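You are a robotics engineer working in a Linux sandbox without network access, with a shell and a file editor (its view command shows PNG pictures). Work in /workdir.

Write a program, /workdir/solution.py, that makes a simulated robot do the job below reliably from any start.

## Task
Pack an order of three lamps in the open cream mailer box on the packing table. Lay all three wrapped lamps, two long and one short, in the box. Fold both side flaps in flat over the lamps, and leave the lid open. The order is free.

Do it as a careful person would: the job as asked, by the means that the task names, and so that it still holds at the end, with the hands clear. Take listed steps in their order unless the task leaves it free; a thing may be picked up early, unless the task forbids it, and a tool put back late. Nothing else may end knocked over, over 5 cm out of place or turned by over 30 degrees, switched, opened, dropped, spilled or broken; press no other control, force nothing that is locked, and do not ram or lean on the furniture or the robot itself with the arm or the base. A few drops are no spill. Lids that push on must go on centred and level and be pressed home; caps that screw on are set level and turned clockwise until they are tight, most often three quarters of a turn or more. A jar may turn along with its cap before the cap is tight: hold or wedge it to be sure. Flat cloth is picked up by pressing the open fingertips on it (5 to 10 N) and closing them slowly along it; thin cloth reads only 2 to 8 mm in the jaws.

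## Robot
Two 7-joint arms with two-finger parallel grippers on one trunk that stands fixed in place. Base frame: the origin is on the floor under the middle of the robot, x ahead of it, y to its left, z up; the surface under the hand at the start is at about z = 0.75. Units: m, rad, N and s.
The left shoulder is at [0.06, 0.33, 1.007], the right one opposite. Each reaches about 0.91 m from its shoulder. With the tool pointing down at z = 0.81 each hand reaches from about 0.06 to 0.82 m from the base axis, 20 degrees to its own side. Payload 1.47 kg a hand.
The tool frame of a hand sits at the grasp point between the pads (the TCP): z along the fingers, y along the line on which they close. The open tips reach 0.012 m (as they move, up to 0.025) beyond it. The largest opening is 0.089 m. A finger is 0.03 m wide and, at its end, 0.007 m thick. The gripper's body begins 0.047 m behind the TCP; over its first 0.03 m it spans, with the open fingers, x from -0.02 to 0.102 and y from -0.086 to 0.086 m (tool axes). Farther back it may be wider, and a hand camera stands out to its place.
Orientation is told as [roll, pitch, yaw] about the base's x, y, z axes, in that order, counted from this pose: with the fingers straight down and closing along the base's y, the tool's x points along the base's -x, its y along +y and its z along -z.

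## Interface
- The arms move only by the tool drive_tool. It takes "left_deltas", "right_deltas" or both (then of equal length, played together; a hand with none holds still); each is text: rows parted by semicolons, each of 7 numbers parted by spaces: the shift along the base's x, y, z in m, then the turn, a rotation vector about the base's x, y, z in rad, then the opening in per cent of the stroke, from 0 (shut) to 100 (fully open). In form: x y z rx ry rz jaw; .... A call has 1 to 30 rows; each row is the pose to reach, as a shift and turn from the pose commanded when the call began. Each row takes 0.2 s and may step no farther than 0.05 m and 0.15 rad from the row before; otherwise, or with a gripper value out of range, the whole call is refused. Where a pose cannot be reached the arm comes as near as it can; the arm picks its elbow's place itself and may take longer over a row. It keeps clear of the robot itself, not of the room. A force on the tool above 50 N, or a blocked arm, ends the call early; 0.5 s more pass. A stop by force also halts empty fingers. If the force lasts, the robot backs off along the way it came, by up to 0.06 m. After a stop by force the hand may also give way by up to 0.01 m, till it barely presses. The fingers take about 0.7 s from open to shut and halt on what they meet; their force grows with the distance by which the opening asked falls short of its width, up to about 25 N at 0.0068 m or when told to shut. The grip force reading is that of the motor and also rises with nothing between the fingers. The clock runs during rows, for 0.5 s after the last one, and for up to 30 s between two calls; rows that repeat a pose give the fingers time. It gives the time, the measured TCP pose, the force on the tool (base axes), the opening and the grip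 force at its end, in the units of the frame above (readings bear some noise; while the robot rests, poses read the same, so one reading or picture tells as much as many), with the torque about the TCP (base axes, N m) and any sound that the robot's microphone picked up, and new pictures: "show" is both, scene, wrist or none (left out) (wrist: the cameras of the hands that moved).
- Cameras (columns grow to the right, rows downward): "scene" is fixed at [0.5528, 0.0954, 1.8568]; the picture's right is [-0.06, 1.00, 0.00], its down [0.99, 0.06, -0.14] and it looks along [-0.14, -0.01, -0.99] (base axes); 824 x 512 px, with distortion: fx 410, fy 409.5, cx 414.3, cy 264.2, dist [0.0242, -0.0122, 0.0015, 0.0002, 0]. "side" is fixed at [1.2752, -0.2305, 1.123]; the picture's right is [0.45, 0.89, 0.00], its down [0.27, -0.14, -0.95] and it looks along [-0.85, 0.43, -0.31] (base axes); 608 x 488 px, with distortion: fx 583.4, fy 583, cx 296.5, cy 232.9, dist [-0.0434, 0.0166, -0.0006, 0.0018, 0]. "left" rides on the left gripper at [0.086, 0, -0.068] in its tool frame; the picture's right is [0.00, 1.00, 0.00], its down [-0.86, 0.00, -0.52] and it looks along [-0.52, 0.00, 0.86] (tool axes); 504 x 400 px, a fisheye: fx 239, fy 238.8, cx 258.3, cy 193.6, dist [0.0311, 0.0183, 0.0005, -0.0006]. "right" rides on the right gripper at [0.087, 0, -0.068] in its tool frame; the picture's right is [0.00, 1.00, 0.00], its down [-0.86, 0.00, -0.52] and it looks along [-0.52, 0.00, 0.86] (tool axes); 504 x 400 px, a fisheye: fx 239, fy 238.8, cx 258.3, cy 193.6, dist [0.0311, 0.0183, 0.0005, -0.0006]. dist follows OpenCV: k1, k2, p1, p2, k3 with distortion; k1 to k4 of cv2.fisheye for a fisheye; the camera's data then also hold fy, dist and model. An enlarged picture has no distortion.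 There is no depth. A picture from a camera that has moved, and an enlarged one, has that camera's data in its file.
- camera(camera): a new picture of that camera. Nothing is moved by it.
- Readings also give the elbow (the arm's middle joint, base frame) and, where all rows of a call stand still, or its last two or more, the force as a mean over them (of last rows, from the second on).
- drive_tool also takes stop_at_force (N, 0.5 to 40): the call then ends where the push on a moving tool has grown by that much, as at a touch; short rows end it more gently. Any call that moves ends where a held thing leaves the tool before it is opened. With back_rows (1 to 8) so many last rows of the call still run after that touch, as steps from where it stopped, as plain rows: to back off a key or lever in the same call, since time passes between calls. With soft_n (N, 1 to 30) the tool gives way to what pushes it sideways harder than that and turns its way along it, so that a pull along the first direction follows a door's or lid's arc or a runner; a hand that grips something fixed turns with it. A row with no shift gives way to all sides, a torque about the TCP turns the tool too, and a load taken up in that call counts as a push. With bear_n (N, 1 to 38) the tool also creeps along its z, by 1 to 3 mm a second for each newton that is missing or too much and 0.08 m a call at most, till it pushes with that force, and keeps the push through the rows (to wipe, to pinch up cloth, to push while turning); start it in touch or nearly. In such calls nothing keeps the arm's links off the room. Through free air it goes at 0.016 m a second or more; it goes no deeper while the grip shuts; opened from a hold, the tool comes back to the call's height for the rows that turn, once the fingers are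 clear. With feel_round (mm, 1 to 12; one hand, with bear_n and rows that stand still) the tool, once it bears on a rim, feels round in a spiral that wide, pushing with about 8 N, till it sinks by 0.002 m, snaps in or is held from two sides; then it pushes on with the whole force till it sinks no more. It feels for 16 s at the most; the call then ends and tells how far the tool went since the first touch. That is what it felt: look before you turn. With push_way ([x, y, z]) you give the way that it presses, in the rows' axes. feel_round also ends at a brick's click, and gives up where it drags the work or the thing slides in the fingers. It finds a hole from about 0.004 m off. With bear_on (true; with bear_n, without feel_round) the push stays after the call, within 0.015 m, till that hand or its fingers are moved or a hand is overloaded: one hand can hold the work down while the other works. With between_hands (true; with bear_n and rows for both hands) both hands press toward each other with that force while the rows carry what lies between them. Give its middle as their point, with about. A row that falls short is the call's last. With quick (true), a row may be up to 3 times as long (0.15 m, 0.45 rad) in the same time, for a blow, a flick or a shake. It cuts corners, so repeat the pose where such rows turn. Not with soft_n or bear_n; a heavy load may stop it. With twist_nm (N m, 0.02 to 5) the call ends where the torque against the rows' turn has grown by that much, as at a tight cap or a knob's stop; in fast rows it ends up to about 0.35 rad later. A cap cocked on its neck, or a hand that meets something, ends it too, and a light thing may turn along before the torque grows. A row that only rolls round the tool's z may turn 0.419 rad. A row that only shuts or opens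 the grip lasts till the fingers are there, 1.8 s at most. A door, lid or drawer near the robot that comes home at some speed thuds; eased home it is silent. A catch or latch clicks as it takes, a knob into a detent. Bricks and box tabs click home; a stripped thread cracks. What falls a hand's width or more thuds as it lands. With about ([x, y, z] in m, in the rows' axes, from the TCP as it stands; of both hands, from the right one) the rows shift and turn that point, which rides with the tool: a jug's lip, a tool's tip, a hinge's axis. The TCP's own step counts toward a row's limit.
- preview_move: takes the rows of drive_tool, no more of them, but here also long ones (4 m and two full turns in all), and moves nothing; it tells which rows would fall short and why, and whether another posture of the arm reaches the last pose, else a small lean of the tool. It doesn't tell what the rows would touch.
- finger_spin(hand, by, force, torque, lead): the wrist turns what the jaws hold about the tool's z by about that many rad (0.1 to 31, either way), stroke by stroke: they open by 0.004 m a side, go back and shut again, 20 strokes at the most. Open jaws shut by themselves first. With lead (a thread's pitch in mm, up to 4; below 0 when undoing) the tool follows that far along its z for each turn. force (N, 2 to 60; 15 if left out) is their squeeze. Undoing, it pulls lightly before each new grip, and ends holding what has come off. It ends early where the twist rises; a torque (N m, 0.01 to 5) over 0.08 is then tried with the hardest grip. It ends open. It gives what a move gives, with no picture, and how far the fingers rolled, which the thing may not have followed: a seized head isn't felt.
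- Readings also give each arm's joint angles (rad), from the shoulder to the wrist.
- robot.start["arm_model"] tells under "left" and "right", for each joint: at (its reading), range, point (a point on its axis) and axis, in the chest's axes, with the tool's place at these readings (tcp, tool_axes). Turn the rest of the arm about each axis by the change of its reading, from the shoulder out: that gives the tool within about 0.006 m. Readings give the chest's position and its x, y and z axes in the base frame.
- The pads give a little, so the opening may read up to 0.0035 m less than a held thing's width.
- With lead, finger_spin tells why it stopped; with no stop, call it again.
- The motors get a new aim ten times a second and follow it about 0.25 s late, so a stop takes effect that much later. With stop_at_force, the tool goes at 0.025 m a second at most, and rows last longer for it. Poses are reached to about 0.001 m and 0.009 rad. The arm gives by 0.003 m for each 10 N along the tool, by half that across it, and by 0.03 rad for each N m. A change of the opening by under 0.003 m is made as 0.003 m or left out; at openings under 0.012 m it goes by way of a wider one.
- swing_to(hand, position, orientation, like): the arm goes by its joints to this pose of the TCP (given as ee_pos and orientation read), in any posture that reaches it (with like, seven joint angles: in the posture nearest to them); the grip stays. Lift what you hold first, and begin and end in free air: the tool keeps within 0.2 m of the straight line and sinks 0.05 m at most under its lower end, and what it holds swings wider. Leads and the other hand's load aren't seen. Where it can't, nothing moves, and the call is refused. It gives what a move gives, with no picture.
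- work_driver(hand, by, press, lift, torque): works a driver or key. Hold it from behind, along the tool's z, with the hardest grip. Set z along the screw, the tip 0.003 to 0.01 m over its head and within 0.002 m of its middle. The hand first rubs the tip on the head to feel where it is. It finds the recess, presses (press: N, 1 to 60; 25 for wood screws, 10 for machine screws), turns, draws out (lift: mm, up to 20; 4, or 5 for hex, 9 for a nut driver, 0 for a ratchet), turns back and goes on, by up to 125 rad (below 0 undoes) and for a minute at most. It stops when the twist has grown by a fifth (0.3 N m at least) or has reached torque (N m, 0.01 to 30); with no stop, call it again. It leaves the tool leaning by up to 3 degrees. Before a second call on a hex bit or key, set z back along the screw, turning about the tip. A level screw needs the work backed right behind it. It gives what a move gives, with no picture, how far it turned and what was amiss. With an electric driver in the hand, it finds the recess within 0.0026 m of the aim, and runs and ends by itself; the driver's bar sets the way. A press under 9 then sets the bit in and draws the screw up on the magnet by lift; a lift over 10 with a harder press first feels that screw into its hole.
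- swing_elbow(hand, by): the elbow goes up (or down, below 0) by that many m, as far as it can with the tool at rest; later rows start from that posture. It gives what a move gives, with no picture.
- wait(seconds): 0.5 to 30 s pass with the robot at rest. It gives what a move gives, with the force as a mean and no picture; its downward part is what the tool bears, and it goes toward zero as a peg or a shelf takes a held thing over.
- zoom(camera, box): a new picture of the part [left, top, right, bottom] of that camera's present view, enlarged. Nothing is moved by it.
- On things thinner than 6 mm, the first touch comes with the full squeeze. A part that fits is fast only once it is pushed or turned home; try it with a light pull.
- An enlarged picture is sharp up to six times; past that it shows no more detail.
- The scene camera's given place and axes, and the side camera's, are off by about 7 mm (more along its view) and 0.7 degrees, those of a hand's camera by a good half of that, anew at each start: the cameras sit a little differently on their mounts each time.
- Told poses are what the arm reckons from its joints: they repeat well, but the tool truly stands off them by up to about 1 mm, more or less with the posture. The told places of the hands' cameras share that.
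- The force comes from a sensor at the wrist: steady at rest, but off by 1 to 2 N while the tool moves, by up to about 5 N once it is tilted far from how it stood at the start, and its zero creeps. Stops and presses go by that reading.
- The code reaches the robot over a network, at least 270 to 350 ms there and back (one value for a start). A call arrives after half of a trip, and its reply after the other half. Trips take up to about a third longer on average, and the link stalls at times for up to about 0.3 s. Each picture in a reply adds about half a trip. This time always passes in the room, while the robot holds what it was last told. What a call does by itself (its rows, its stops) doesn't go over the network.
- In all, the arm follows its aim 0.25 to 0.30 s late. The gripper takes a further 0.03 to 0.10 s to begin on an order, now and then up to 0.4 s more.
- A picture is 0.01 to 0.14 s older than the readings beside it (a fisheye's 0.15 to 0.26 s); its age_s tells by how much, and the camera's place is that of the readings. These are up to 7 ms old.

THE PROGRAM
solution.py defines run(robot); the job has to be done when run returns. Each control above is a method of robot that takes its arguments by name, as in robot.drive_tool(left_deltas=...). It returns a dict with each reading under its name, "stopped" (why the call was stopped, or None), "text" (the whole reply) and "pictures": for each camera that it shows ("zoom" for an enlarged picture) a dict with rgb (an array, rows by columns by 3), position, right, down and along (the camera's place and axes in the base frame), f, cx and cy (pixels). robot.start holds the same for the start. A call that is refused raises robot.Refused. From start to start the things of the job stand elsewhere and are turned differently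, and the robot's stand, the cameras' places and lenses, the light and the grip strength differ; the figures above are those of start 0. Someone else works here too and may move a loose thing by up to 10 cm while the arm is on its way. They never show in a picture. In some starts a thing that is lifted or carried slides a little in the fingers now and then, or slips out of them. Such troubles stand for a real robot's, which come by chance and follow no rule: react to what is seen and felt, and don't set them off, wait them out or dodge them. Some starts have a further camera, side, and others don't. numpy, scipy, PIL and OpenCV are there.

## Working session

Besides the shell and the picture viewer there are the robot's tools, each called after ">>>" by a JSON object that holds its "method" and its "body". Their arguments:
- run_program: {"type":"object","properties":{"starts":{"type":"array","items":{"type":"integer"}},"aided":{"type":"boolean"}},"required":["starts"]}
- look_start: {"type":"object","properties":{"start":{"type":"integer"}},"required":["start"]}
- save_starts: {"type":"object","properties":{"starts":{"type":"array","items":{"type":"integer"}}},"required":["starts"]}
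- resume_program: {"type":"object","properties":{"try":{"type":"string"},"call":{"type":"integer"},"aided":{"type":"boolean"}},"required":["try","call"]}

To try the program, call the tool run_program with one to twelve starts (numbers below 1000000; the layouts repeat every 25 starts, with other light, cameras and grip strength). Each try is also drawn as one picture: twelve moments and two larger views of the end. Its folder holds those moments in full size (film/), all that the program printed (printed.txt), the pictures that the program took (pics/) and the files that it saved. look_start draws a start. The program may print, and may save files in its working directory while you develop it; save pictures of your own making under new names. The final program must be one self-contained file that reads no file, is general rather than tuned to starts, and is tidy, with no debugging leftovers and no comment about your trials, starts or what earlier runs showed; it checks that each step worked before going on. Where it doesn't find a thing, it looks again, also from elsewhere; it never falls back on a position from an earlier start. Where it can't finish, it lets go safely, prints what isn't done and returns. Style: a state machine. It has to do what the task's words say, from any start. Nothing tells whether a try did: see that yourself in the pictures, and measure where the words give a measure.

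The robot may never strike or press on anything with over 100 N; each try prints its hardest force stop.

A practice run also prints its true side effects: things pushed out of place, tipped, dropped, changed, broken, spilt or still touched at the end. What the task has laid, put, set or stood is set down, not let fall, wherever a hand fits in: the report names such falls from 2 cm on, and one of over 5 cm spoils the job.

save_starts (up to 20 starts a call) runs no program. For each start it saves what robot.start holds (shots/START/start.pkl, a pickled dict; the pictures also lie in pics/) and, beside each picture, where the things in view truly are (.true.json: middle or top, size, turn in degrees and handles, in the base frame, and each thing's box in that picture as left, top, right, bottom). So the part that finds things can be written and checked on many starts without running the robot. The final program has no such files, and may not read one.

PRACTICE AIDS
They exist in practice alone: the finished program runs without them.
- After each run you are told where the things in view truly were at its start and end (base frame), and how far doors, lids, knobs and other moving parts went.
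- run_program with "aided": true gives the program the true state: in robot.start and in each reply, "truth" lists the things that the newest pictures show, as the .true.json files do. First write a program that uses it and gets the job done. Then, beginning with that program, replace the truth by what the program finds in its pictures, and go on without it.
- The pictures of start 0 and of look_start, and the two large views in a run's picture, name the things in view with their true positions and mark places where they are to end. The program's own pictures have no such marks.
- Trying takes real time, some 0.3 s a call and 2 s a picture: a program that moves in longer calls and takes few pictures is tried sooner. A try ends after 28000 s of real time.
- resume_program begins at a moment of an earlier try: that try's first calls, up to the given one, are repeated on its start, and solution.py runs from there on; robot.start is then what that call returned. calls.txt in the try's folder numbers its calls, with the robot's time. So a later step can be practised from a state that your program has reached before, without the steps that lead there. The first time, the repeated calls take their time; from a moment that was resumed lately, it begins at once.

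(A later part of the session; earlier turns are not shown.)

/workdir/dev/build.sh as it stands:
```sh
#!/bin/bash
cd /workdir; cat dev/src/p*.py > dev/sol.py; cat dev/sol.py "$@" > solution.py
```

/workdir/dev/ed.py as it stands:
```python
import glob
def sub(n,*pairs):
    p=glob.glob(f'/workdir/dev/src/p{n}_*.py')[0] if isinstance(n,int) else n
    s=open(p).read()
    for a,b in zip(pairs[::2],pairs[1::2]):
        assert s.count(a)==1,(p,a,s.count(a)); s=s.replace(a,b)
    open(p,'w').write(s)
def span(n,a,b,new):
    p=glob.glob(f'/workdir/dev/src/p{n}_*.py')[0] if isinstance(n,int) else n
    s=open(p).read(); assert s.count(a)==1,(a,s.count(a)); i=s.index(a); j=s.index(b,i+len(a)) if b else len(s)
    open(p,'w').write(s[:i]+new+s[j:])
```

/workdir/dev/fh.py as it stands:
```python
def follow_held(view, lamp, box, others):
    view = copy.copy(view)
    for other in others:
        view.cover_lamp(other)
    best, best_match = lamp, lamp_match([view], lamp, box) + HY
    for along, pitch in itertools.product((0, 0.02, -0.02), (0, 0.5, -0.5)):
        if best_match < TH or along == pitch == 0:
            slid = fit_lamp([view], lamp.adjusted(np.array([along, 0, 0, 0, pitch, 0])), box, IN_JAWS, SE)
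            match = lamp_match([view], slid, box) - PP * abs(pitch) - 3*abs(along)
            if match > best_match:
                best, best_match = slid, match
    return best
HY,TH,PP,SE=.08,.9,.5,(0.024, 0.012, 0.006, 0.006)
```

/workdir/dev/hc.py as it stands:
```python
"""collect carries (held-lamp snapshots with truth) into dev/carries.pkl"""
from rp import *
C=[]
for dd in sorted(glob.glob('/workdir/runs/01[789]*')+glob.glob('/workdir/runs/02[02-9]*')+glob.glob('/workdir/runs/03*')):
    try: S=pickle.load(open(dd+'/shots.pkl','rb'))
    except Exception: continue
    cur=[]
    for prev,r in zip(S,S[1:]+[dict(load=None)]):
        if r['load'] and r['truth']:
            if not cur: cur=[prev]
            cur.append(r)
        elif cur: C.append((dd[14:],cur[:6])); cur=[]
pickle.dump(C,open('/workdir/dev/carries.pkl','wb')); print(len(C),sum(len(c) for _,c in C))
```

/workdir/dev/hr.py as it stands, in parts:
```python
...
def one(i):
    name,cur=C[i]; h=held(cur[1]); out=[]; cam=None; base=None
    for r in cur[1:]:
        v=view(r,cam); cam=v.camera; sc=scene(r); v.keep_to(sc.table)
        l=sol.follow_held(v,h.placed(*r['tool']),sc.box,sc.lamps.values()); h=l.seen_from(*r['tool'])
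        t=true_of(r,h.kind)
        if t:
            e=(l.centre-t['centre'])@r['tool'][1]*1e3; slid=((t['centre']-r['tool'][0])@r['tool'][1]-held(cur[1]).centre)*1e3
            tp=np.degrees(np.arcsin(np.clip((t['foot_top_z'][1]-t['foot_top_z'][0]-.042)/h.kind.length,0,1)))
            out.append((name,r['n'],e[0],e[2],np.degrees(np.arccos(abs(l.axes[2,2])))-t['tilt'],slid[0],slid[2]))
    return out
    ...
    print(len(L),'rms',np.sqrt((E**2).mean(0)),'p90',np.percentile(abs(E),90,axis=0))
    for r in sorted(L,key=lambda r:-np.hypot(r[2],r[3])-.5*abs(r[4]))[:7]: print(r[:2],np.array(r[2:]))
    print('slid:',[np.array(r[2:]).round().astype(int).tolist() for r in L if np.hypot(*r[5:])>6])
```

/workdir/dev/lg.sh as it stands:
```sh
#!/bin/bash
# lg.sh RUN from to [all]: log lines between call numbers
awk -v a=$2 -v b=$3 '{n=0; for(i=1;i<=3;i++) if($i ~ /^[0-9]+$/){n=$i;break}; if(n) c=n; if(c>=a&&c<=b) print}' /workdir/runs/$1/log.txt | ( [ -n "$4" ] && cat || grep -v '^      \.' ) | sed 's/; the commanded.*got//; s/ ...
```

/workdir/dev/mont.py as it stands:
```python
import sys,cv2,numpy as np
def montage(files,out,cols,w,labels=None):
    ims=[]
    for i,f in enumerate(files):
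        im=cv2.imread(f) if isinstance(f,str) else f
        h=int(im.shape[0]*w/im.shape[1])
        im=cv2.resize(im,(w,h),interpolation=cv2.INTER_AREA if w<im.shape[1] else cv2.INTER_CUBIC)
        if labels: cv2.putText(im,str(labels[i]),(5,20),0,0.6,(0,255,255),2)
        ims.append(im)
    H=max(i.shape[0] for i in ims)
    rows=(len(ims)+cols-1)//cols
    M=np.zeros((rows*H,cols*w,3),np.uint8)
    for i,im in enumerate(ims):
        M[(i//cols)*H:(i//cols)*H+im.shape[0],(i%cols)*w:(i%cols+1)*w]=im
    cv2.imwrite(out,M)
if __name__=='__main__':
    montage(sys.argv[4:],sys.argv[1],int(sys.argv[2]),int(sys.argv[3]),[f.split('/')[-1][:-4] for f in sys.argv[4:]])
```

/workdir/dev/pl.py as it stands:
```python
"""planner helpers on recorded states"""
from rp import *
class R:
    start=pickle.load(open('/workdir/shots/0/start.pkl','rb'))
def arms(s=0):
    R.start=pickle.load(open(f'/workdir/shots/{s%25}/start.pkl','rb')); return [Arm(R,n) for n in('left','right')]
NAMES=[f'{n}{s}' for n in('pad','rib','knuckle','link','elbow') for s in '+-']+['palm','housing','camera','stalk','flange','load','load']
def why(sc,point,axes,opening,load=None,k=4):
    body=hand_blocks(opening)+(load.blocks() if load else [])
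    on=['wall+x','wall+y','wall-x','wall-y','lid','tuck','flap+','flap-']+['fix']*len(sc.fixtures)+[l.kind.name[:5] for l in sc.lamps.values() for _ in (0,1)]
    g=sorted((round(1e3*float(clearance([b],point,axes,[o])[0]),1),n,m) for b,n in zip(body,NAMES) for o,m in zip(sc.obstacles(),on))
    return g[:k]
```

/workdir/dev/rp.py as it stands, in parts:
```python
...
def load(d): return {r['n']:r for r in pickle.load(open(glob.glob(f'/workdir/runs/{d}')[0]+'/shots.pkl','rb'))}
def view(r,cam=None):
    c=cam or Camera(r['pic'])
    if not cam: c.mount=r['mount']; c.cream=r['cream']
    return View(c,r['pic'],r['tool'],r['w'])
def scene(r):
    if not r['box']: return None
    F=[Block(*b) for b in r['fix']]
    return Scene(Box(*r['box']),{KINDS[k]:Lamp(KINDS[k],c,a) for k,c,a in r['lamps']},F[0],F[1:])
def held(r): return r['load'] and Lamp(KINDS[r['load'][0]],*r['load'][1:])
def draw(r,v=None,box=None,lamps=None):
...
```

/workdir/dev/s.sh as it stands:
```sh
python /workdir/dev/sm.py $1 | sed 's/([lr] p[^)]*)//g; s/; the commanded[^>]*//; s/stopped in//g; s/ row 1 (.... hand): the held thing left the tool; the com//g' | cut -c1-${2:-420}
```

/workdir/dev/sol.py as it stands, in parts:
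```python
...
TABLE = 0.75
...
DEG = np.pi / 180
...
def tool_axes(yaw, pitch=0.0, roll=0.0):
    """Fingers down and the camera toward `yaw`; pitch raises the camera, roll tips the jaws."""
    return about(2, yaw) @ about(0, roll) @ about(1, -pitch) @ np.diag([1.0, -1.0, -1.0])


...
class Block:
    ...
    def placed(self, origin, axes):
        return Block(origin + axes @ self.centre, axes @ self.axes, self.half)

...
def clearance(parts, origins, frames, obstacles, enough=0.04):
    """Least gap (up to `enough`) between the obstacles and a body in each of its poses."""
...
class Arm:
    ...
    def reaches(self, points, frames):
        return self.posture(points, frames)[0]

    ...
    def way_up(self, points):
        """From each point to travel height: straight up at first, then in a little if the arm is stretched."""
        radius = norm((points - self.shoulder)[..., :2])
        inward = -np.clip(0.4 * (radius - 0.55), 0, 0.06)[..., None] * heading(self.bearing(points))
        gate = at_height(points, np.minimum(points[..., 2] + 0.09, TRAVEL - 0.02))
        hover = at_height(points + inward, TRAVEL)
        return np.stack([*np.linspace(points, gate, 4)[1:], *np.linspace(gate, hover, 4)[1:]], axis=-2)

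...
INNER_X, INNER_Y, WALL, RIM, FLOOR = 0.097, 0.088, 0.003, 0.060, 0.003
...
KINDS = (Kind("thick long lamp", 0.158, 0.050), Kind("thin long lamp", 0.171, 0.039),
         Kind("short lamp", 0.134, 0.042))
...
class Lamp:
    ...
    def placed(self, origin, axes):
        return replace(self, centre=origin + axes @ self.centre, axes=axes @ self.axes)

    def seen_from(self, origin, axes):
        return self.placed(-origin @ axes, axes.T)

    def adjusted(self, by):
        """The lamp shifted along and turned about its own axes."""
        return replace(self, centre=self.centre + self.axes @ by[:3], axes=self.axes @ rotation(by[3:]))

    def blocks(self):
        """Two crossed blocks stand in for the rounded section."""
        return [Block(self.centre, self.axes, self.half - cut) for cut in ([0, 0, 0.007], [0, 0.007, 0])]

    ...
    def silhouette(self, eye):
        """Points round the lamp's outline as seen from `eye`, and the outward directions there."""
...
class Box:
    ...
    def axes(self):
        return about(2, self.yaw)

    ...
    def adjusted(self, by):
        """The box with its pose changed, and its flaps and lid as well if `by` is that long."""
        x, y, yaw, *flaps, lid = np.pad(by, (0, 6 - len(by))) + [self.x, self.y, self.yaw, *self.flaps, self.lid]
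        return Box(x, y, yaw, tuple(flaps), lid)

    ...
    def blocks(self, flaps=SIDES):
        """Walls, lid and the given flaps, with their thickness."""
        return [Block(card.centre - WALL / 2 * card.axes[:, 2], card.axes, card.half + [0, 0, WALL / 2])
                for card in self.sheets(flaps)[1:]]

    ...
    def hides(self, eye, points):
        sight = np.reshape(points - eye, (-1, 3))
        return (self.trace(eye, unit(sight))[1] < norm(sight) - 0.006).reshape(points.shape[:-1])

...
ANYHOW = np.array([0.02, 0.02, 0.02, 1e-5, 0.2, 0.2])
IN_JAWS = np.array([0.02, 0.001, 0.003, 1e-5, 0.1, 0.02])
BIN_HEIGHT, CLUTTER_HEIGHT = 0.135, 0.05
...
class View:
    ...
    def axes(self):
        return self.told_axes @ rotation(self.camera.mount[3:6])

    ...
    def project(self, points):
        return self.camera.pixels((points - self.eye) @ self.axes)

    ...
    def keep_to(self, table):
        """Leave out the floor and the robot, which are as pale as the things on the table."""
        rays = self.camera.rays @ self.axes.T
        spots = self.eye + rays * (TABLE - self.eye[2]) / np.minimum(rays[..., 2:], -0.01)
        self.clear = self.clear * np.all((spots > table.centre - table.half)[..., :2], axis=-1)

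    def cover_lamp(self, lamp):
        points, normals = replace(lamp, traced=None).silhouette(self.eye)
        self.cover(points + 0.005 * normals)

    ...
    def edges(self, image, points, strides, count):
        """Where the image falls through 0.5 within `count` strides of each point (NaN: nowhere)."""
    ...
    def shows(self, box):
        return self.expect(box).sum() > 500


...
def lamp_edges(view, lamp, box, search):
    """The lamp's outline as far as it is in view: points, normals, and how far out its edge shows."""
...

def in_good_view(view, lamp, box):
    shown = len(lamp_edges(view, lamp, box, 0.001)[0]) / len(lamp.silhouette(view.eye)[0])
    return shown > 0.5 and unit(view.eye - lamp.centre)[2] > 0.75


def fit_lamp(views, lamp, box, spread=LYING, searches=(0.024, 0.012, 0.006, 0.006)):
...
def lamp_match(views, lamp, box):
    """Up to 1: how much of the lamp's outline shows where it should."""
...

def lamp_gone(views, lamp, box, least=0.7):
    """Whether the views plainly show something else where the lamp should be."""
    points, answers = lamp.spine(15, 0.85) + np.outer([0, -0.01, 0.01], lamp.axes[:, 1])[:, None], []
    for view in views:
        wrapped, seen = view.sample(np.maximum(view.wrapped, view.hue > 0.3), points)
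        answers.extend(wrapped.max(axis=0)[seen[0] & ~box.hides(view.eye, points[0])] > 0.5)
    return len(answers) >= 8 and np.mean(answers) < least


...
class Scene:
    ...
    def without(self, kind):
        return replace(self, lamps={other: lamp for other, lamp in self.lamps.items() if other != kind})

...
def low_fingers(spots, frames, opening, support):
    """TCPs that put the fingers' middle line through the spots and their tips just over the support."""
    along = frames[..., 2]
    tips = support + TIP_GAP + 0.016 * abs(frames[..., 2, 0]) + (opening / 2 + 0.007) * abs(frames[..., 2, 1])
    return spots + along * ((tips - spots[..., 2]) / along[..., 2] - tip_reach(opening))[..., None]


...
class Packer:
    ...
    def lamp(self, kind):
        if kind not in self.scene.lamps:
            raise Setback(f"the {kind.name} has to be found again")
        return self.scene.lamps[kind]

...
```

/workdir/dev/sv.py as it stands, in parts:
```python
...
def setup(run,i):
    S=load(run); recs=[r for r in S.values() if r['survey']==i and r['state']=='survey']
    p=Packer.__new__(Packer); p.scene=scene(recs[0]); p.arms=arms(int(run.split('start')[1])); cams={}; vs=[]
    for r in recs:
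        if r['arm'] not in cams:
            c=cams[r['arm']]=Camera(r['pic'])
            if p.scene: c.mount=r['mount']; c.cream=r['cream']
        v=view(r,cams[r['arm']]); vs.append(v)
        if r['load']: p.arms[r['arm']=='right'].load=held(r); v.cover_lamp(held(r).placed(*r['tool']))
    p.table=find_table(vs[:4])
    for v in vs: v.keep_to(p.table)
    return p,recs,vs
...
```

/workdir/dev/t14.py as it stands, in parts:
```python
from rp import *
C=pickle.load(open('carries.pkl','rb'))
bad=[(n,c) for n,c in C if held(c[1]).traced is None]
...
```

View /workdir/dev/m.png

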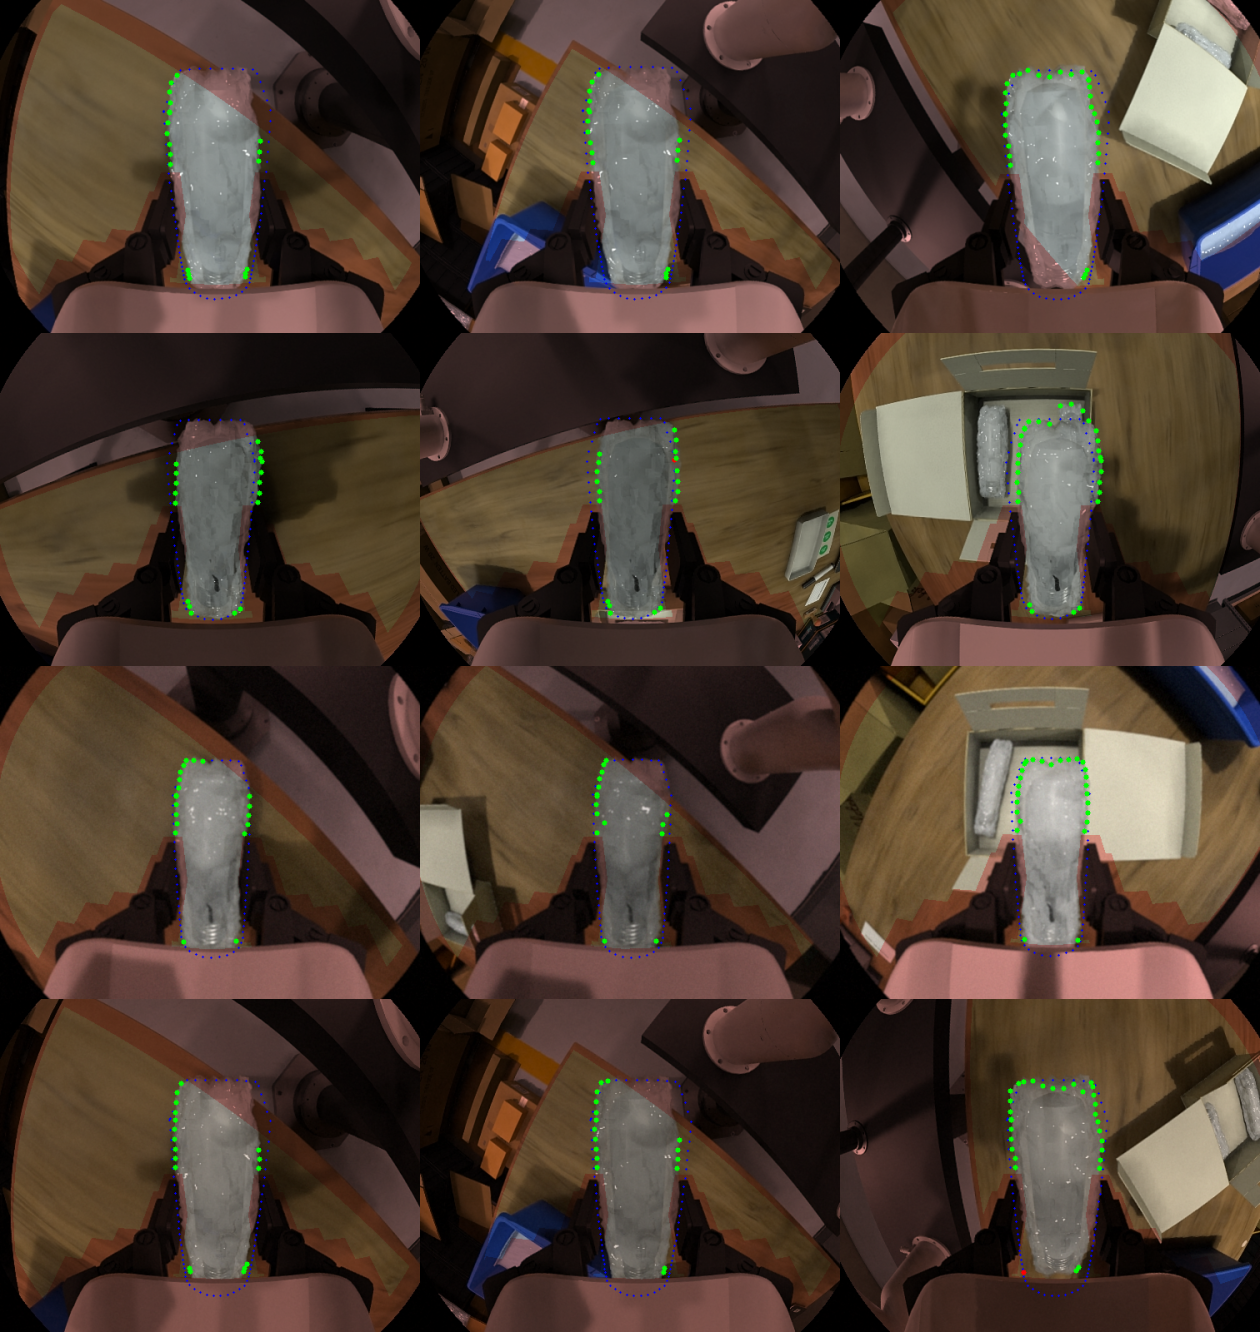

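```bash
cd /workdir/dev; python - <<'E'
from ed import *
sub('/workdir/dev/hr.py',"out=[]; cam=None; base=None\n","out=[]; r=cur[0]; v=view(r); cam=v.camera; sc=scene(r); v.keep_to(sc.table)\n    h=sol.trace_lamp(v,replace(h,traced=None).placed(*r['tool']),sc.box).seen_from(*r['tool'])\n")
E
cat > tr.py <<'E'
def trace_lamp(view, lamp, box):
    points, normals = lamp.silhouette(view.eye)
    misses = 0.001 * np.nan_to_num(view.edges(view.wrapped, points, 0.001 * normals, 8)) * ~box.hides(view.eye, points+0.003*normals)
    return replace(lamp, traced=((points + misses[:, None] * normals - lamp.centre) @ lamp.axes, normals @ lamp.axes))
E
export OMP_NUM_THREADS=1
python hr.py | cut -c1-600; python hr.py "exec(open('tr.py').read())" | head -5;  python hr.py "exec(open('tr.py').read())" "exec(open('fh.py').read())" | cut -c1-700
```

```text
141 rms [3.  3.1 4.5 2.4 3. ] p90 [3.7 3.2 4.  3.6 3.4]
('017_start13', 84) [-10.4 -18.2 -20.5   0.5   9.7]
('022_start901620', 131) [ 10.1   4.   36.8   3.8 -11.7]
('017_start13', 102) [-20.5   4.3   2.5  10.   19.9]
('022_start317014', 120) [ -5.2  11.6 -10.8   1.6   1.9]
('022_start901620', 111) [-4.8 14.1 -3.4  0.4 -4.6]
('022_start404115', 85) [ -4.5  14.3  -2.9   0.8 -13.4]
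('018_start6', 104) [  1.7   8.3 -15.8  -1.   -0.1]
slid: [[-10, -18, -20, 1, 10], [-21, 4, 2, 10, 20], [0, 7, -3, -2, -8], [-5, 14, -3, 1, -13], [-1, 1, -2, 11, 0], [10, 4, 37, 4, -12]]
141 rms [3.1 3.8 3.8 2.4 3. ] p90 [3.4 3.1 4.2 3.6 3.4]
('017_start13', 102) [-26.2 -20.9 -15.   10.   19.9]
('017_start13', 84) [-10.5 -18.1 -20.4   0.5   9.7]
('022_start901620', 131) [  4.4  19.5  15.7   3.8 -11.7]
('022_start901620', 111) [-1.6 18.1  2.4  0.4 -4.6]
141 rms [4.1 3.8 3.4 2.4 3. ] p90 [3.4 3.1 4.  3.6 3.4]
('022_start901620', 131) [ 35.2  27.3   0.5   3.8 -11.7]
('017_start13', 102) [-21.3 -19.4 -22.4  10.   19.9]
('017_start13', 84) [ -8.9 -18.9 -22.2   0.5   9.7]
('022_start901620', 111) [-5.4  7.6 -8.7  0.4 -4.6]
('022_start404115', 85) [ -5.   12.    1.5   0.8 -13.4]
('022_start317014', 120) [-2.6  4.5 -8.5  1.6  1.9]
('022_start317014', 71) [ 1.5 -4.3 -6.2 -1.5  4.3]
slid: [[-9, -19, -22, 1, 10], [-21, -19, -22, 10, 20], [0, 7, -2, -2, -8], [-5, 12, 2, 1, -13], [-1, 0, -1, 11, 0], [35, 27, 0, 4, -12]]
```

```bash
cd /workdir/dev; cat > t15.py <<'E'
from rp import *
import sol
exec(open('tr.py').read(),vars(sol))
C=pickle.load(open('carries.pkl','rb'))
want=[('017_start13',84),('022_start901620',131),('017_start13',102),('022_start404115',85)]
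ims=[]
for name,n in want:
    c=next(c for nm,c in C if nm==name and any(r['n']==n for r in c[1:]))
    r=c[0]; v=view(r); sc=scene(r); v.keep_to(sc.table)
    h=sol.trace_lamp(v,replace(held(c[1]),traced=None).placed(*r['tool']),sc.box).seen_from(*r['tool'])
    for r in c:
        t=[t for t in r['truth'] if 'lamp' in t['name'] and abs(max(t['size'])-h.kind.length)<.004]
        if t: print(name,r['n'],((t[0]['centre']-r['tool'][0])@r['tool'][1]-h.centre)*1e3,t[0]['tilt'],round(np.degrees(np.arccos(abs(h.placed(*r['tool']).axes[2,2])))),r['w'])
    for r in (c[0],c[-2],c[-1]):
        v=view(r); sc=scene(r); v.keep_to(sc.table); l=h.placed(*r['tool'])
        im=r['pic']['rgb'][...,::-1].copy(); im[v.clear==0]=im[v.clear==0]*[.7,.7,1]
        p,nn,m=lamp_edges(v,l,sc.box,.012)
        for q in v.project(l.silhouette(v.eye)[0]): cv2.circle(im,np.int32(q.round()),2,(255,0,0),-1)
        for q,mm in zip(v.project(p+np.nan_to_num(m)[:,None]*nn),m): cv2.circle(im,np.int32(q.round()),2,(0,255,0) if np.isfinite(mm) else (0,0,255),-1)
        ims.append(im[30:370,130:390])
montage(ims,'m.png',6,240)
E
python t15.py
```

```text
017_start13 78 [1.4 0.5 0.6] 0 0 0.036
017_start13 82 [ 0.1  0.6 10.6] 45 8 0.036
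017_start13 84 [0.5 0.5 9.7] 52 15 0.036
022_start901620 122 [-255.9 -426.4  -97.7] 23 23 0.0889
022_start901620 125 [  4.7   0.5 -13.1] 26 23 0.0398
022_start901620 127 [  4.1   0.7 -13.5] 23 26 0.0398
022_start901620 129 [  4.2   0.9 -12. ] 6 0 0.0398
022_start901620 131 [  3.8   1.2 -11.7] 6 0 0.0398
017_start13 93 [-334.8 -317.9 -170.1] 29 45 0.0888
017_start13 96 [10.   0.1 19.4] 67 45 0.036
017_start13 98 [ 9.8  0.4 19.7] 48 30 0.036
017_start13 100 [10.1  0.9 20.4] 23 2 0.036
017_start13 102 [10.   0.3 19.9] 23 3 0.036
022_start404115 79 [ 5.3 -0.7  0.8] 0 0 0.0356
022_start404115 81 [ 4.3 -1.5  0.7] 0 0 0.0356
022_start404115 83 [ -0.    0.2 -13.2] 6 0 0.0353
022_start404115 85 [  0.8   0.2 -13.4] 3 3 0.0353
```

View /workdir/dev/m.png

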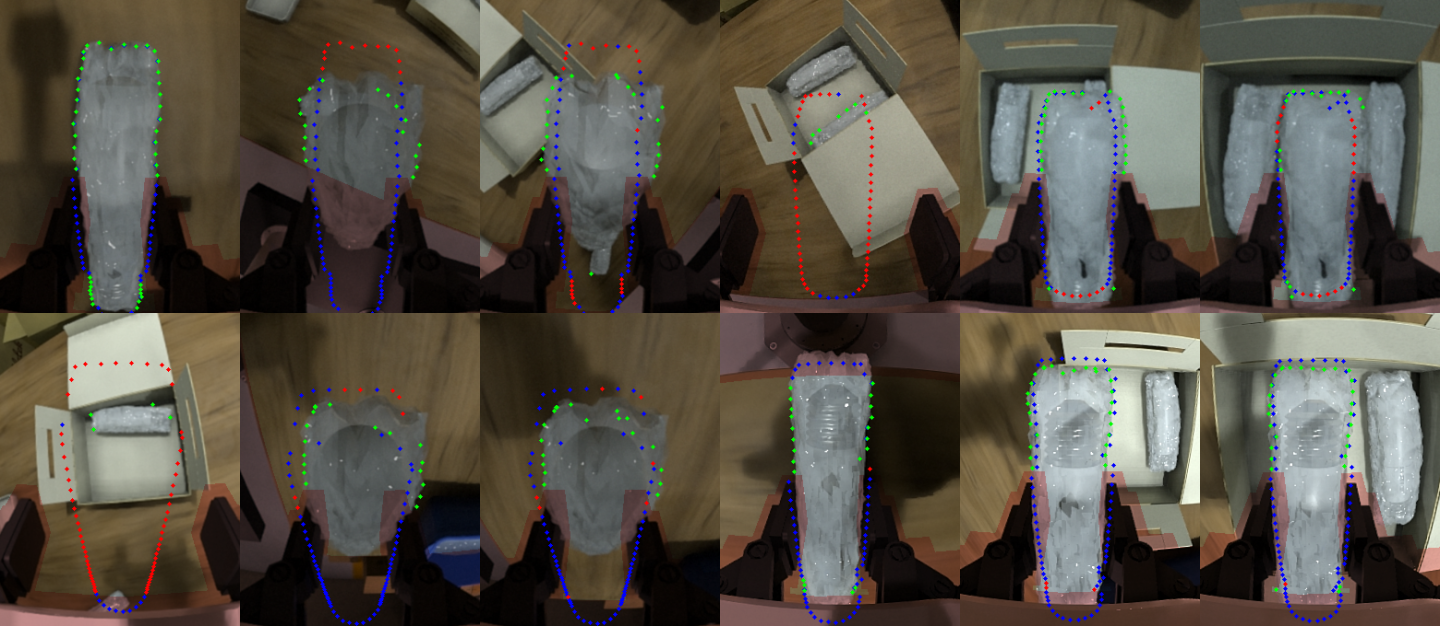

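```bash
cd /workdir/dev; python - <<'E'
from ed import *
sub('/workdir/dev/hc.py',"if r['load'] and r['truth']:","if r['load']:")
sub('/workdir/dev/hr.py',"[:7]: print","[:4]: print")
E
python hc.py; export OMP_NUM_THREADS=1
T="exec(open('tr.py').read())"; F="exec(open('fh.py').read())"
python hr.py | head -5;  python hr.py "$T" "$F" | cut -c1-400;  python hr.py "$T" "$F" "IN_JAWS=np.array([0.02, 0.001, 0.005, 1e-5, 0.05, 0.02])" | cut -c1-400; python hr.py "$T" "$F" "IN_JAWS=np.array([0.02, 0.001, 0.003, 1e-5, 0.04, 0.02])" | cut -c1-400
```

```text
141 570
141 rms [3.  3.1 4.5 2.4 3. ] p90 [3.7 3.2 4.  3.6 3.4]
('017_start13', 84) [-10.4 -18.2 -20.5   0.5   9.7]
('022_start901620', 131) [ 10.1   4.   36.8   3.8 -11.7]
('017_start13', 102) [-20.5   4.3   2.5  10.   19.9]
('022_start317014', 120) [ -5.2  11.6 -10.8   1.6   1.9]
141 rms [4.1 3.8 3.4 2.4 3. ] p90 [3.4 3.1 4.  3.6 3.4]
('022_start901620', 131) [ 35.2  27.3   0.5   3.8 -11.7]
('017_start13', 102) [-21.3 -19.4 -22.4  10.   19.9]
('017_start13', 84) [ -8.9 -18.9 -22.2   0.5   9.7]
('022_start901620', 111) [-5.4  7.6 -8.7  0.4 -4.6]
slid: [[-9, -19, -22, 1, 10], [-21, -19, -22, 10, 20], [0, 7, -2, -2, -8], [-5, 12, 2, 1, -13], [-1, 0, -1, 11, 0], [35, 27, 0, 4, -12]]
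141 rms [4.  3.3 4.  2.4 3. ] p90 [3.6 3.7 3.9 3.6 3.4]
('017_start13', 102) [-20.8 -20.9 -21.3  10.   19.9]
('017_start13', 84) [-13.9 -17.6 -35.1   0.5   9.7]
('022_start901620', 131) [ 32.4  15.2  -4.2   3.8 -11.7]
('022_start317014', 120) [-2.5  7.4 -9.6  1.6  1.9]
slid: [[-14, -18, -35, 1, 10], [-21, -21, -21, 10, 20], [0, 6, -3, -2, -8], [-5, 10, 0, 1, -13], [-2, 2, -1, 11, 0], [32, 15, -4, 4, -12]]
141 rms [3.  3.  4.  2.4 3. ] p90 [3.3 2.9 4.  3.6 3.4]
('017_start13', 102) [-21.3 -19.4 -20.9  10.   19.9]
('017_start13', 84) [-14.4 -14.  -35.9   0.5   9.7]
('022_start901620', 131) [  5.8  14.7  -5.7   3.8 -11.7]
('022_start404115', 85) [ -5.2  11.4   0.6   0.8 -13.4]
slid: [[-14, -14, -36, 1, 10], [-21, -19, -21, 10, 20], [0, 7, -2, -2, -8], [-5, 11, 1, 1, -13], [0, 0, 0, 11, 0], [6, 15, -6, 4, -12]]
```

```bash
cd /workdir/dev; python - <<'E'
from ed import *
sub('/workdir/dev/hc.py',"pickle.dump(C,","C=[(n,c) for n,c in C if c[0]['w']<.07]\npickle.dump(C,")
E
python hc.py; export OMP_NUM_THREADS=1
cat > fh2.py <<'E'
def follow_held(view, lamp, box, others):
    view = copy.copy(view)
    for other in others:
        view.cover_lamp(other)
    best, best_match = lamp, lamp_match([view], lamp, box) + HY
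    for along, pitch in ((0, 0), (0.02, 0), (-0.02, 0), (0, 0.4), (0, -0.4), (0, 0.8), (0, -0.8)):
        if best_match < TH or along == pitch == 0:
            guess = (replace(lamp, traced=None) if pitch and MODEL else lamp).adjusted(np.array([along, 0, 0, 0, pitch, 0]))
            slid = fit_lamp([view], guess, box, IN_JAWS)
            match = lamp_match([view], slid, box) - PP * bool(pitch) - 3 * abs(along)
            if match > best_match:
                best, best_match = slid, match
    return best
HY,TH,PP,MODEL=.08,.9,.25,True
IN_JAWS=np.array([0.02, 0.001, 0.004, 1e-5, 0.04, 0.02])
E
T="exec(open('tr.py').read())"; F="exec(open('fh2.py').read())"
python hr.py | head -5;  python hr.py "$T" "$F" | cut -c1-400;  python hr.py "$T" "$F" "MODEL=False" | cut -c1-400;  python hr.py "$T" "$F" "HY=.04" | cut -c1-400
```

```text
139 560
139 rms [2.3 3.  3.2 2.2 2.3] p90 [3.6 2.7 4.  3.4 3.2]
('017_start13', 84) [-10.4 -18.2 -20.5   0.5   9.7]
('022_start317014', 120) [ -5.2  11.6 -10.8   1.6   1.9]
('022_start901620', 111) [-4.8 14.1 -3.4  0.4 -4.6]
('022_start404115', 85) [ -4.5  14.3  -2.9   0.8 -13.4]
139 rms [2.5 2.8 5.1 2.2 2.3] p90 [3.2 3.4 4.  3.4 3.2]
('022_start512216', 105) [12.9 15.  43.  -0.9 -0.3]
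('017_start13', 84) [-11.5 -17.7 -35.1   0.5   9.7]
('022_start317014', 120) [-2.4  7.1 -8.6  1.6  1.9]
('022_start404115', 85) [ -4.7  10.7   0.1   0.8 -13.4]
slid: [[-11, -18, -35, 1, 10], [0, 7, -2, -2, -8], [-5, 11, 0, 1, -13], [0, 0, 0, 11, 0]]
139 rms [2.2 2.5 3.6 2.2 2.3] p90 [3.2 2.9 4.  3.4 3.2]
('017_start13', 84) [-11.5 -17.7 -35.1   0.5   9.7]
('022_start317014', 120) [-2.4  7.1 -8.6  1.6  1.9]
('022_start404115', 85) [ -4.7  10.7   0.1   0.8 -13.4]
('018_start6', 71) [-0.3  6.9 -2.2 -2.3 -7.5]
slid: [[-11, -18, -35, 1, 10], [0, 7, -2, -2, -8], [-5, 11, 0, 1, -13], [0, 0, 0, 11, 0]]
139 rms [2.5 2.9 5.1 2.2 2.3] p90 [3.1 2.6 3.3 3.4 3.2]
('022_start512216', 105) [12.9 15.  43.  -0.9 -0.3]
('017_start13', 84) [-11.5 -17.7 -35.1   0.5   9.7]
('022_start901620', 111) [-6.6  9.3 -2.8  0.4 -4.6]
('022_start404115', 85) [ -4.8  10.8  -0.8   0.8 -13.4]
slid: [[-11, -18, -35, 1, 10], [-2, 5, -3, -2, -8], [-5, 11, -1, 1, -13], [-2, 2, 0, 11, 0]]
```

```bash
cd /workdir/dev; python - <<'E'
from ed import *
span(4,"def trace_lamp(","def in_good_view(",'''def trace_lamp(view, lamp, box):
    """The lamp with its own lumpy outline, by which a small slide in the jaws shows."""
    points, normals = lamp.silhouette(view.eye)
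    lumps = 0.001 * np.nan_to_num(view.edges(view.wrapped, points, 0.001 * normals, 8))
    lumps[box.hides(view.eye, points + 0.003 * normals)] = 0
    return replace(lamp, traced=((points + lumps[:, None] * normals - lamp.centre) @ lamp.axes, normals @ lamp.axes))


''')
span(4,"def follow_held(","def lamp_gone(",'''def follow_held(view, lamp, box, others):
    """A lamp in the jaws, moved only if its outline plainly shows that it has slid."""
    view = copy.copy(view)
    for other in others:
        view.cover_lamp(other)
    matches = {lamp: lamp_match([view], lamp, box) + 0.07}
    for along in (0, 0.02, -0.02):
        slid = fit_lamp([view], replace(lamp, centre=lamp.centre + along * lamp.axes[:, 0]), box, IN_JAWS)
        matches[slid] = lamp_match([view], slid, box) - 3 * abs(along)
    return max(matches, key=matches.get)


''')
sub(4,"IN_JAWS = np.array([0.02, 0.001, 0.003, 1e-5, 0.1, 0.02])","IN_JAWS = np.array([0.02, 0.001, 0.004, 1e-5, 0.05, 0.02])")
E
bash build.sh; OMP_NUM_THREADS=1 python hr.py | cut -c1-400; cd ..; bash dev/s.sh 021 700
```

```text
139 rms [2.3 2.6 3.5 2.2 2.3] p90 [3.1 3.2 3.7 3.4 3.2]
('017_start13', 84) [-11.4 -18.2 -33.9   0.5   9.7]
('022_start901620', 111) [-6.1  9.2 -3.7  0.4 -4.6]
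('022_start317014', 120) [-2.3  6.7 -9.8  1.6  1.9]
('022_start404115', 85) [ -4.7  10.7   0.2   0.8 -13.4]
slid: [[-11, -18, -34, 1, 10], [0, 6, -2, -2, -8], [-5, 11, 0, 1, -13], [0, 0, 0, 11, 0]]
021_start43 surv2 pick:thic20 lay36 FAULT drop 37 [-133.9 -30.8 249.9] !38 None thud [-0.2, -0.1, -0.2] FAULT box 40 [-16.2 -30.5 -13.2] 
    <<41 the right hand is empty>> surv48 slid67 
    <<67 there is no safe way to do this>> surv67 slid85 
    <<85 there is no safe way to do this>> surv85 slid103 
    <<103 there is no safe way to do this>> surv103 slid121 
    <<121 there is no safe way to do this>> surv121 slid139 
    <<139 there is no safe way to do this>> surv139 slid157 
    <<157 there is no safe way to do this>> surv157 slid175 
    <<175 there is no safe way to do this>> surv175 slid193 
    <<193 there is no safe way to do this>> surv193 slid211 
    <<211 there is no safe way to do this>> surv211 slid229 
    <<229 there is no safe way to do this>> surv229 slid247 
    <<247 there is no safe way to do this>> surv247 slid265 
    <<265 there is no safe way to do this>> surv265 slid283 
    <<283 there is no safe way to do this>> surv283 done284
021_start44 surv2 pick:thic20 lay35 nudg45 pick:thin55 lay69 FAULT drop 70 [ 96.1 256.9 250.3] !71 None thud [0.1, -0.5, -0.4] FAULT box 73 [ 41.7 -25.1 3.1] 
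    <<74 the left hand is empty>> surv77 pick:thin95 stag109 pick:thin119 lay132 FAULT drop 133 [ 69.7 78. 249.9] 
    <<137 the left hand is empty>> surv141 pick:thin159 lay173 nudg183 pick:shor191 lay206 fold216 
    <<225 the left hand felt nothing under it>> surv226 fold244 
    <<246 the box is not as it was>> surv246 
    <<264 the short lamp is not to be seen>> surv264 
    <<282 the short lamp is not to be seen>> surv282 fold300 
    <<306 the left hand met something on its way>> surv307 
    <<325 the short lamp is not to be seen>> surv325 
    <<343 the short lamp is not to be seen>> surv343 
    <<361 the short lamp is not to be seen>> surv361 
    <<379 the short lamp is not to be seen>> surv379 
    <<397 the short lamp is not to be seen>> surv397 
    <<415 the short lamp is not to be seen>> surv415 
    <<433 the short lamp is not to be seen>> surv433 done434
021_start45 surv2 pick:thic20 lay35 nudg45 pick:thin53 lay67 nudg77 pick:shor85 lay100 FAULT drop 101 [145. 32.4 250. ] 
    <<105 the left hand is empty>> surv109 pick:shor127 lay141 fold151 fold163 FAULT box 167 [ 95.1 -11.5 -5.5] 
    <<168 the box is not as it was>> surv169 fold188 surv200 done219
021_start46 surv2 pick:thic20 lay35 FAULT drop 37 [-15.1 -56.4 150.3] 
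    <<40 the left hand is empty>> surv47 pick:thin65 lay79 nudg89 nudg97 pick:shor105 lay119 FAULT drop 120 [ -91.2 -186.1 250. ] !121 None thud [0.0, 0.1, -0.4] 
    <<124 the left hand is empty>> surv128 pick:shor146 lay160 fold170 fold181 surv192 done211
021_start47 surv2 slid20 FAULT box 23 [-11.4 -31.5 5. ] 
    <<24 the box is not as it was>> surv25 slid43 pick:thic55 lay70 nudg80 pick:thin90 lay104 FAULT drop 105 [-121.8 91.1 250. ] 
    <<109 the left hand is empty>> surv112 pick:thin130 lay143 nudg153 pick:shor161 lay176 FAULT drop 178 [-46.7 46.3 150. ] 
    <<181 the left hand is empty>> surv186 fold204 slid216 fold228 surv240 done259
021_start48 surv2 slid20 pick:thic33 lay50 FAULT box 53 [42.4 77.5 -7. ] 
    <<54 the box is not as it was>> surv56 
    <<74 the short lamp is not to be seen>> surv74 lay92 FAULT drop 93 [ 23.7 -85.2 280.8] !94 None thud [-0.1, 0.5, 0.3] 
    <<97 the left hand is empty>> surv104 pick:thic122 
    <<124 from close by, there is no safe way to do this>> nudg124 pick:thin134 stag149 pick:thin159 stag171 pick:thin179 stag192 pick:thin200 stag212 pick:thin220 stag232 pick:thin240 !248  row 1 (left hand): the held thing left the tool; the co stag252 pick:thin260 stag272 pick:thin280 stag292 pick:thin300 stag312 pick:thin320 stag333 pick:thin341 stag353 pick:thin361 !369  row 1 (left hand): the held thing left the tool; the co stag373 pick:thin381 stag393 pick:thin401 !409  row 1 (left hand): the held thing left the tool; the co stag413 pick:thin421 !429  row 1 (left hand): the held thing left the tool; the co stag436 pick:thin444 stag456 pick:thin464 !472  row 1 (left hand): the held th
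```

```bash
cd /workdir; bash dev/lg.sh 021_start48 120 136 | cut -c1-220; bash dev/lg.sh 021_start43 64 70; cd dev; python - <<'E'
from rp import *
a=load('021_start48'); b=load('021_start43'); c=load('021_start44')
print([n for n in a if 115<n<140],[n for n in b if 75<n<90],[n for n in c if 235<n<265])
montage([draw(a[124]),draw(a[134]),draw(b[83]),draw(b[85]),draw(c[244]),draw(c[262])],'m.png',3,440)
E
```

```text
 surveyed B(0.733,0.139,258.4) f[110.1 109.7 183.3] thick[ 17 -11 24 -22] | box[ 0.5 -0.2 -0.1] true 110.1,110.0 thin [ 2 -1 0 1] thick[ -2 2 -3 -70]t88 short[0 1 0 2] fix [array([ 69.7, -27.9]), array([60., 62.]), array
PICK 122 t272 thick long lamp None slid [-18.1 19. -0.3]
 look 124 l z0.250 m0.97 B(0.732,0.139,258.2) f[110.2 109. 183.1] thick[ 21 -11 24 -17] | box[-1.2 0.3 -0.3] true 110.1,110.0 thin [ 2 -1 0 1] thick[ -7 3 -3 -65]t88 short[2 2 0 2]
SETBACK pick 124 Rethink('from close by, there is no safe way to do this')
NUDGE 124 t282 thick long lamp 1 slid [-19.9 19.5 -0.5]
 look 126 l z0.250 m0.96 B(0.733,0.138,258.3) f[110.5 109.2 182.9] thick[ 16 -9 24 -24] | box[-0.2 -0.7 -0.2] true 110.1,110.0 thin [ 2 -1 0 1] thick[ -1 1 -3 -72]t88 short[2 2 0 2]
 look 128 l z0.136 m0.97 B(0.732,0.140,258.2) f[110.8 109. 182.8] thick[ 0 -6 24 -18] | box[-0.5 0.6 -0.2] true 110.1,110.0 thin [ 2 -1 0 1] thick[ 16 4 -3 -66]t88 short[2 2 0 2]
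 stroke left p10 r-10 c8.5 o0.000 [754. 138.7 795.5]
 look 134 l z0.250 m0.97 B(0.739,0.134,258.8) f[110.3 109.1 183.8] thick[ 4 59 24 -41] | box[ 0.7 -0.7 -0.2] true 110.1,110.1 thin [ 2 -1 0 1] thick[-36 0 -2 16]t102 short[2 2 0 2]
PICK 134 t306 thin long lamp 1 slid [-13. 14.5 0.1]
 look 136 l z0.250 m0.85 B(0.739,0.134,258.8) f[110.3 109.1 183.8] thick[ 4 59 24 -41] | box[ 0.7 -0.7 -0.2] true 110.1,110.1 thin [1 3 0 1] thick[-36 0 -2 16]t102 short[2 2 0 2]
 surveyed B(0.696,-0.030,24.1) f[111.4 136.8 181.1] | box[-0.5 2.3 -0.2] true 110.0,135.2 thin [ 1 -1 0 0] thick[1 2 0 0] short[ 0 -1 0 1] fix [array([ 65. , -30.5]), array([55. , 59.5]), array([ 95. , -37.5]), array([113., -40.])]
SLIDE 67 t135 thick long lamp None slid [0. 0. 0.]
SETBACK slide 67 Setback('there is no safe way to do this')
SURVEY 67 t135 thick long lamp None slid [0. 0. 0.]
[117, 120, 122, 124, 126, 128, 134, 136, 138] [76, 78, 80, 83, 85, 87, 89] [237, 239, 242, 244, 246, 248, 250, 253, 255, 257, 259, 262, 264]
```

View /workdir/dev/m.png

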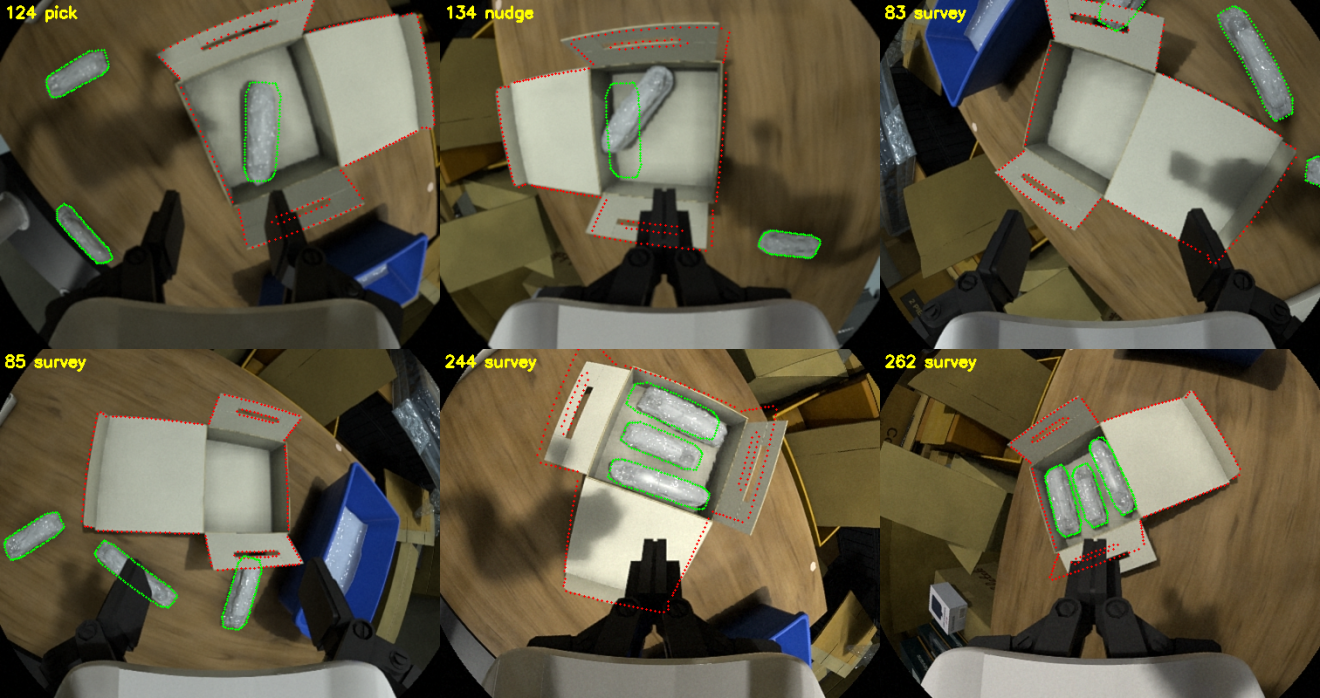

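```bash
cd /workdir/dev; cat t5.py; cat > t16.py <<'E'
from pl import *
S=load('021_start48'); A=arms(48); sc=scene(S[126]); l=sc.lamps[KINDS[0]]
own=l.seen_from(l.centre,l.axes)
for a in A:
    print(a.name,'lifted',clearance(own.blocks(),a.way_up(l.centre),l.axes,sc.box.blocks())*1e3)
    for sense in (0,np.pi):
        for p in (10,20,30):
            Q=tool_axes(l.yaw+sense,p*DEG); P=low_fingers(l.centre,Q,.05,TABLE+FLOOR)
            print(sense>0,p,a.reaches(np.r_[P[None],a.way_up(P)],Q).astype(int),why(sc.without(l.kind),P,Q,.062,k=2))
E
python t16.py
```

```text
from t2 import *
from truth import things,boxpose
class R: pass
def setup(s):
    r=R(); r.start=pickle.load(open(f'shots/{s}/start.pkl','rb')); T=things(s); arms=[Arm(r,n) for n in('left','right')]
    b=T.get('blue bin') or dict(centre=[.7,-.382,.815],yaw=-96,size=[.261,.395,.13])
    B=Block(np.array(b['centre']),about(2,b['yaw']*DEG),np.array(b['size'])/2)
    return Scene(Box(*boxpose(T)),{tlamp(l).kind:tlamp(l) for l in T['lamps']},Block.spanning((.22,1.1),(-.55,.7),(.75,.75)),[B]),arms
def d(st):
    if not st: return 'NONE'
    Q=st.axes; return f"{st.arm.name[0]} p{np.degrees(np.arcsin(Q[2,0])):.0f} r{np.degrees(np.arcsin(Q[2,1])):.0f} c{st.cost:.1f}"
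if __name__=='__main__':
  for s in map(int,sys.argv[1:]) if sys.argv[1:] else range(25):
    sc,arms=setup(s); t=time.time(); st,way=plan_station(sc,arms); t1=time.time()-t
    s2=sc.with_box(st); t=time.time()
    print(s,(st.shift_from(sc.box)*[100,100,57]).round().astype(int),[l.kind.name[:5] for l in way],'%.1fs'%t1,'|',[d(plan_direct(s2,arms,l)) for l in s2.lamps.values()],'fold',[d(plan_fold(s2,arms,q)) for q in SIDES],
      *(['pinch',[d(plan_pinch(sc,arms,st,q)) for q in SIDES],'home',[bool(plan_fold(sc,arms,q)) for q in SIDES]] if st is not sc.box else []),'%.1fs'%(time.time()-t))
left lifted [-7.3 -1.4  8.9 26.3 40.  40. ]
False 10 [1 1 1 1 1 1 1] [(8.4, 'link-', 'wall-y'), (9.3, 'housing', 'flap+')]
False 20 [1 1 1 1 1 1 1] [(-6.7, 'housing', 'flap+'), (6.2, 'link-', 'wall-y')]
False 30 [1 1 1 1 1 1 1] [(-28.7, 'housing', 'flap+'), (3.6, 'link-', 'wall-y')]
True 10 [1 1 1 1 1 1 1] [(2.7, 'camera', 'flap+'), (12.4, 'link+', 'wall-y')]
True 20 [1 0 0 0 1 1 1] [(13.1, 'elbow+', 'wall-y'), (17.4, 'link+', 'wall-y')]
True 30 [0 0 0 0 0 0 1] [(7.4, 'housing', 'flap-'), (13.0, 'elbow+', 'wall-y')]
right lifted [-7.3 -1.4  8.9 11.  40.  40. ]
False 10 [0 0 0 0 0 0 0] [(8.4, 'link-', 'wall-y'), (9.3, 'housing', 'flap+')]
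False 20 [0 0 0 0 0 1 1] [(-6.7, 'housing', 'flap+'), (6.2, 'link-', 'wall-y')]
False 30 [1 1 1 1 1 1 1] [(-28.7, 'housing', 'flap+'), (3.6, 'link-', 'wall-y')]
True 10 [0 0 0 0 0 0 0] [(2.7, 'camera', 'flap+'), (12.4, 'link+', 'wall-y')]
True 20 [0 0 0 0 0 0 0] [(13.1, 'elbow+', 'wall-y'), (17.4, 'link+', 'wall-y')]
True 30 [0 0 0 0 0 0 0] [(7.4, 'housing', 'flap-'), (13.0, 'elbow+', 'wall-y')]
```

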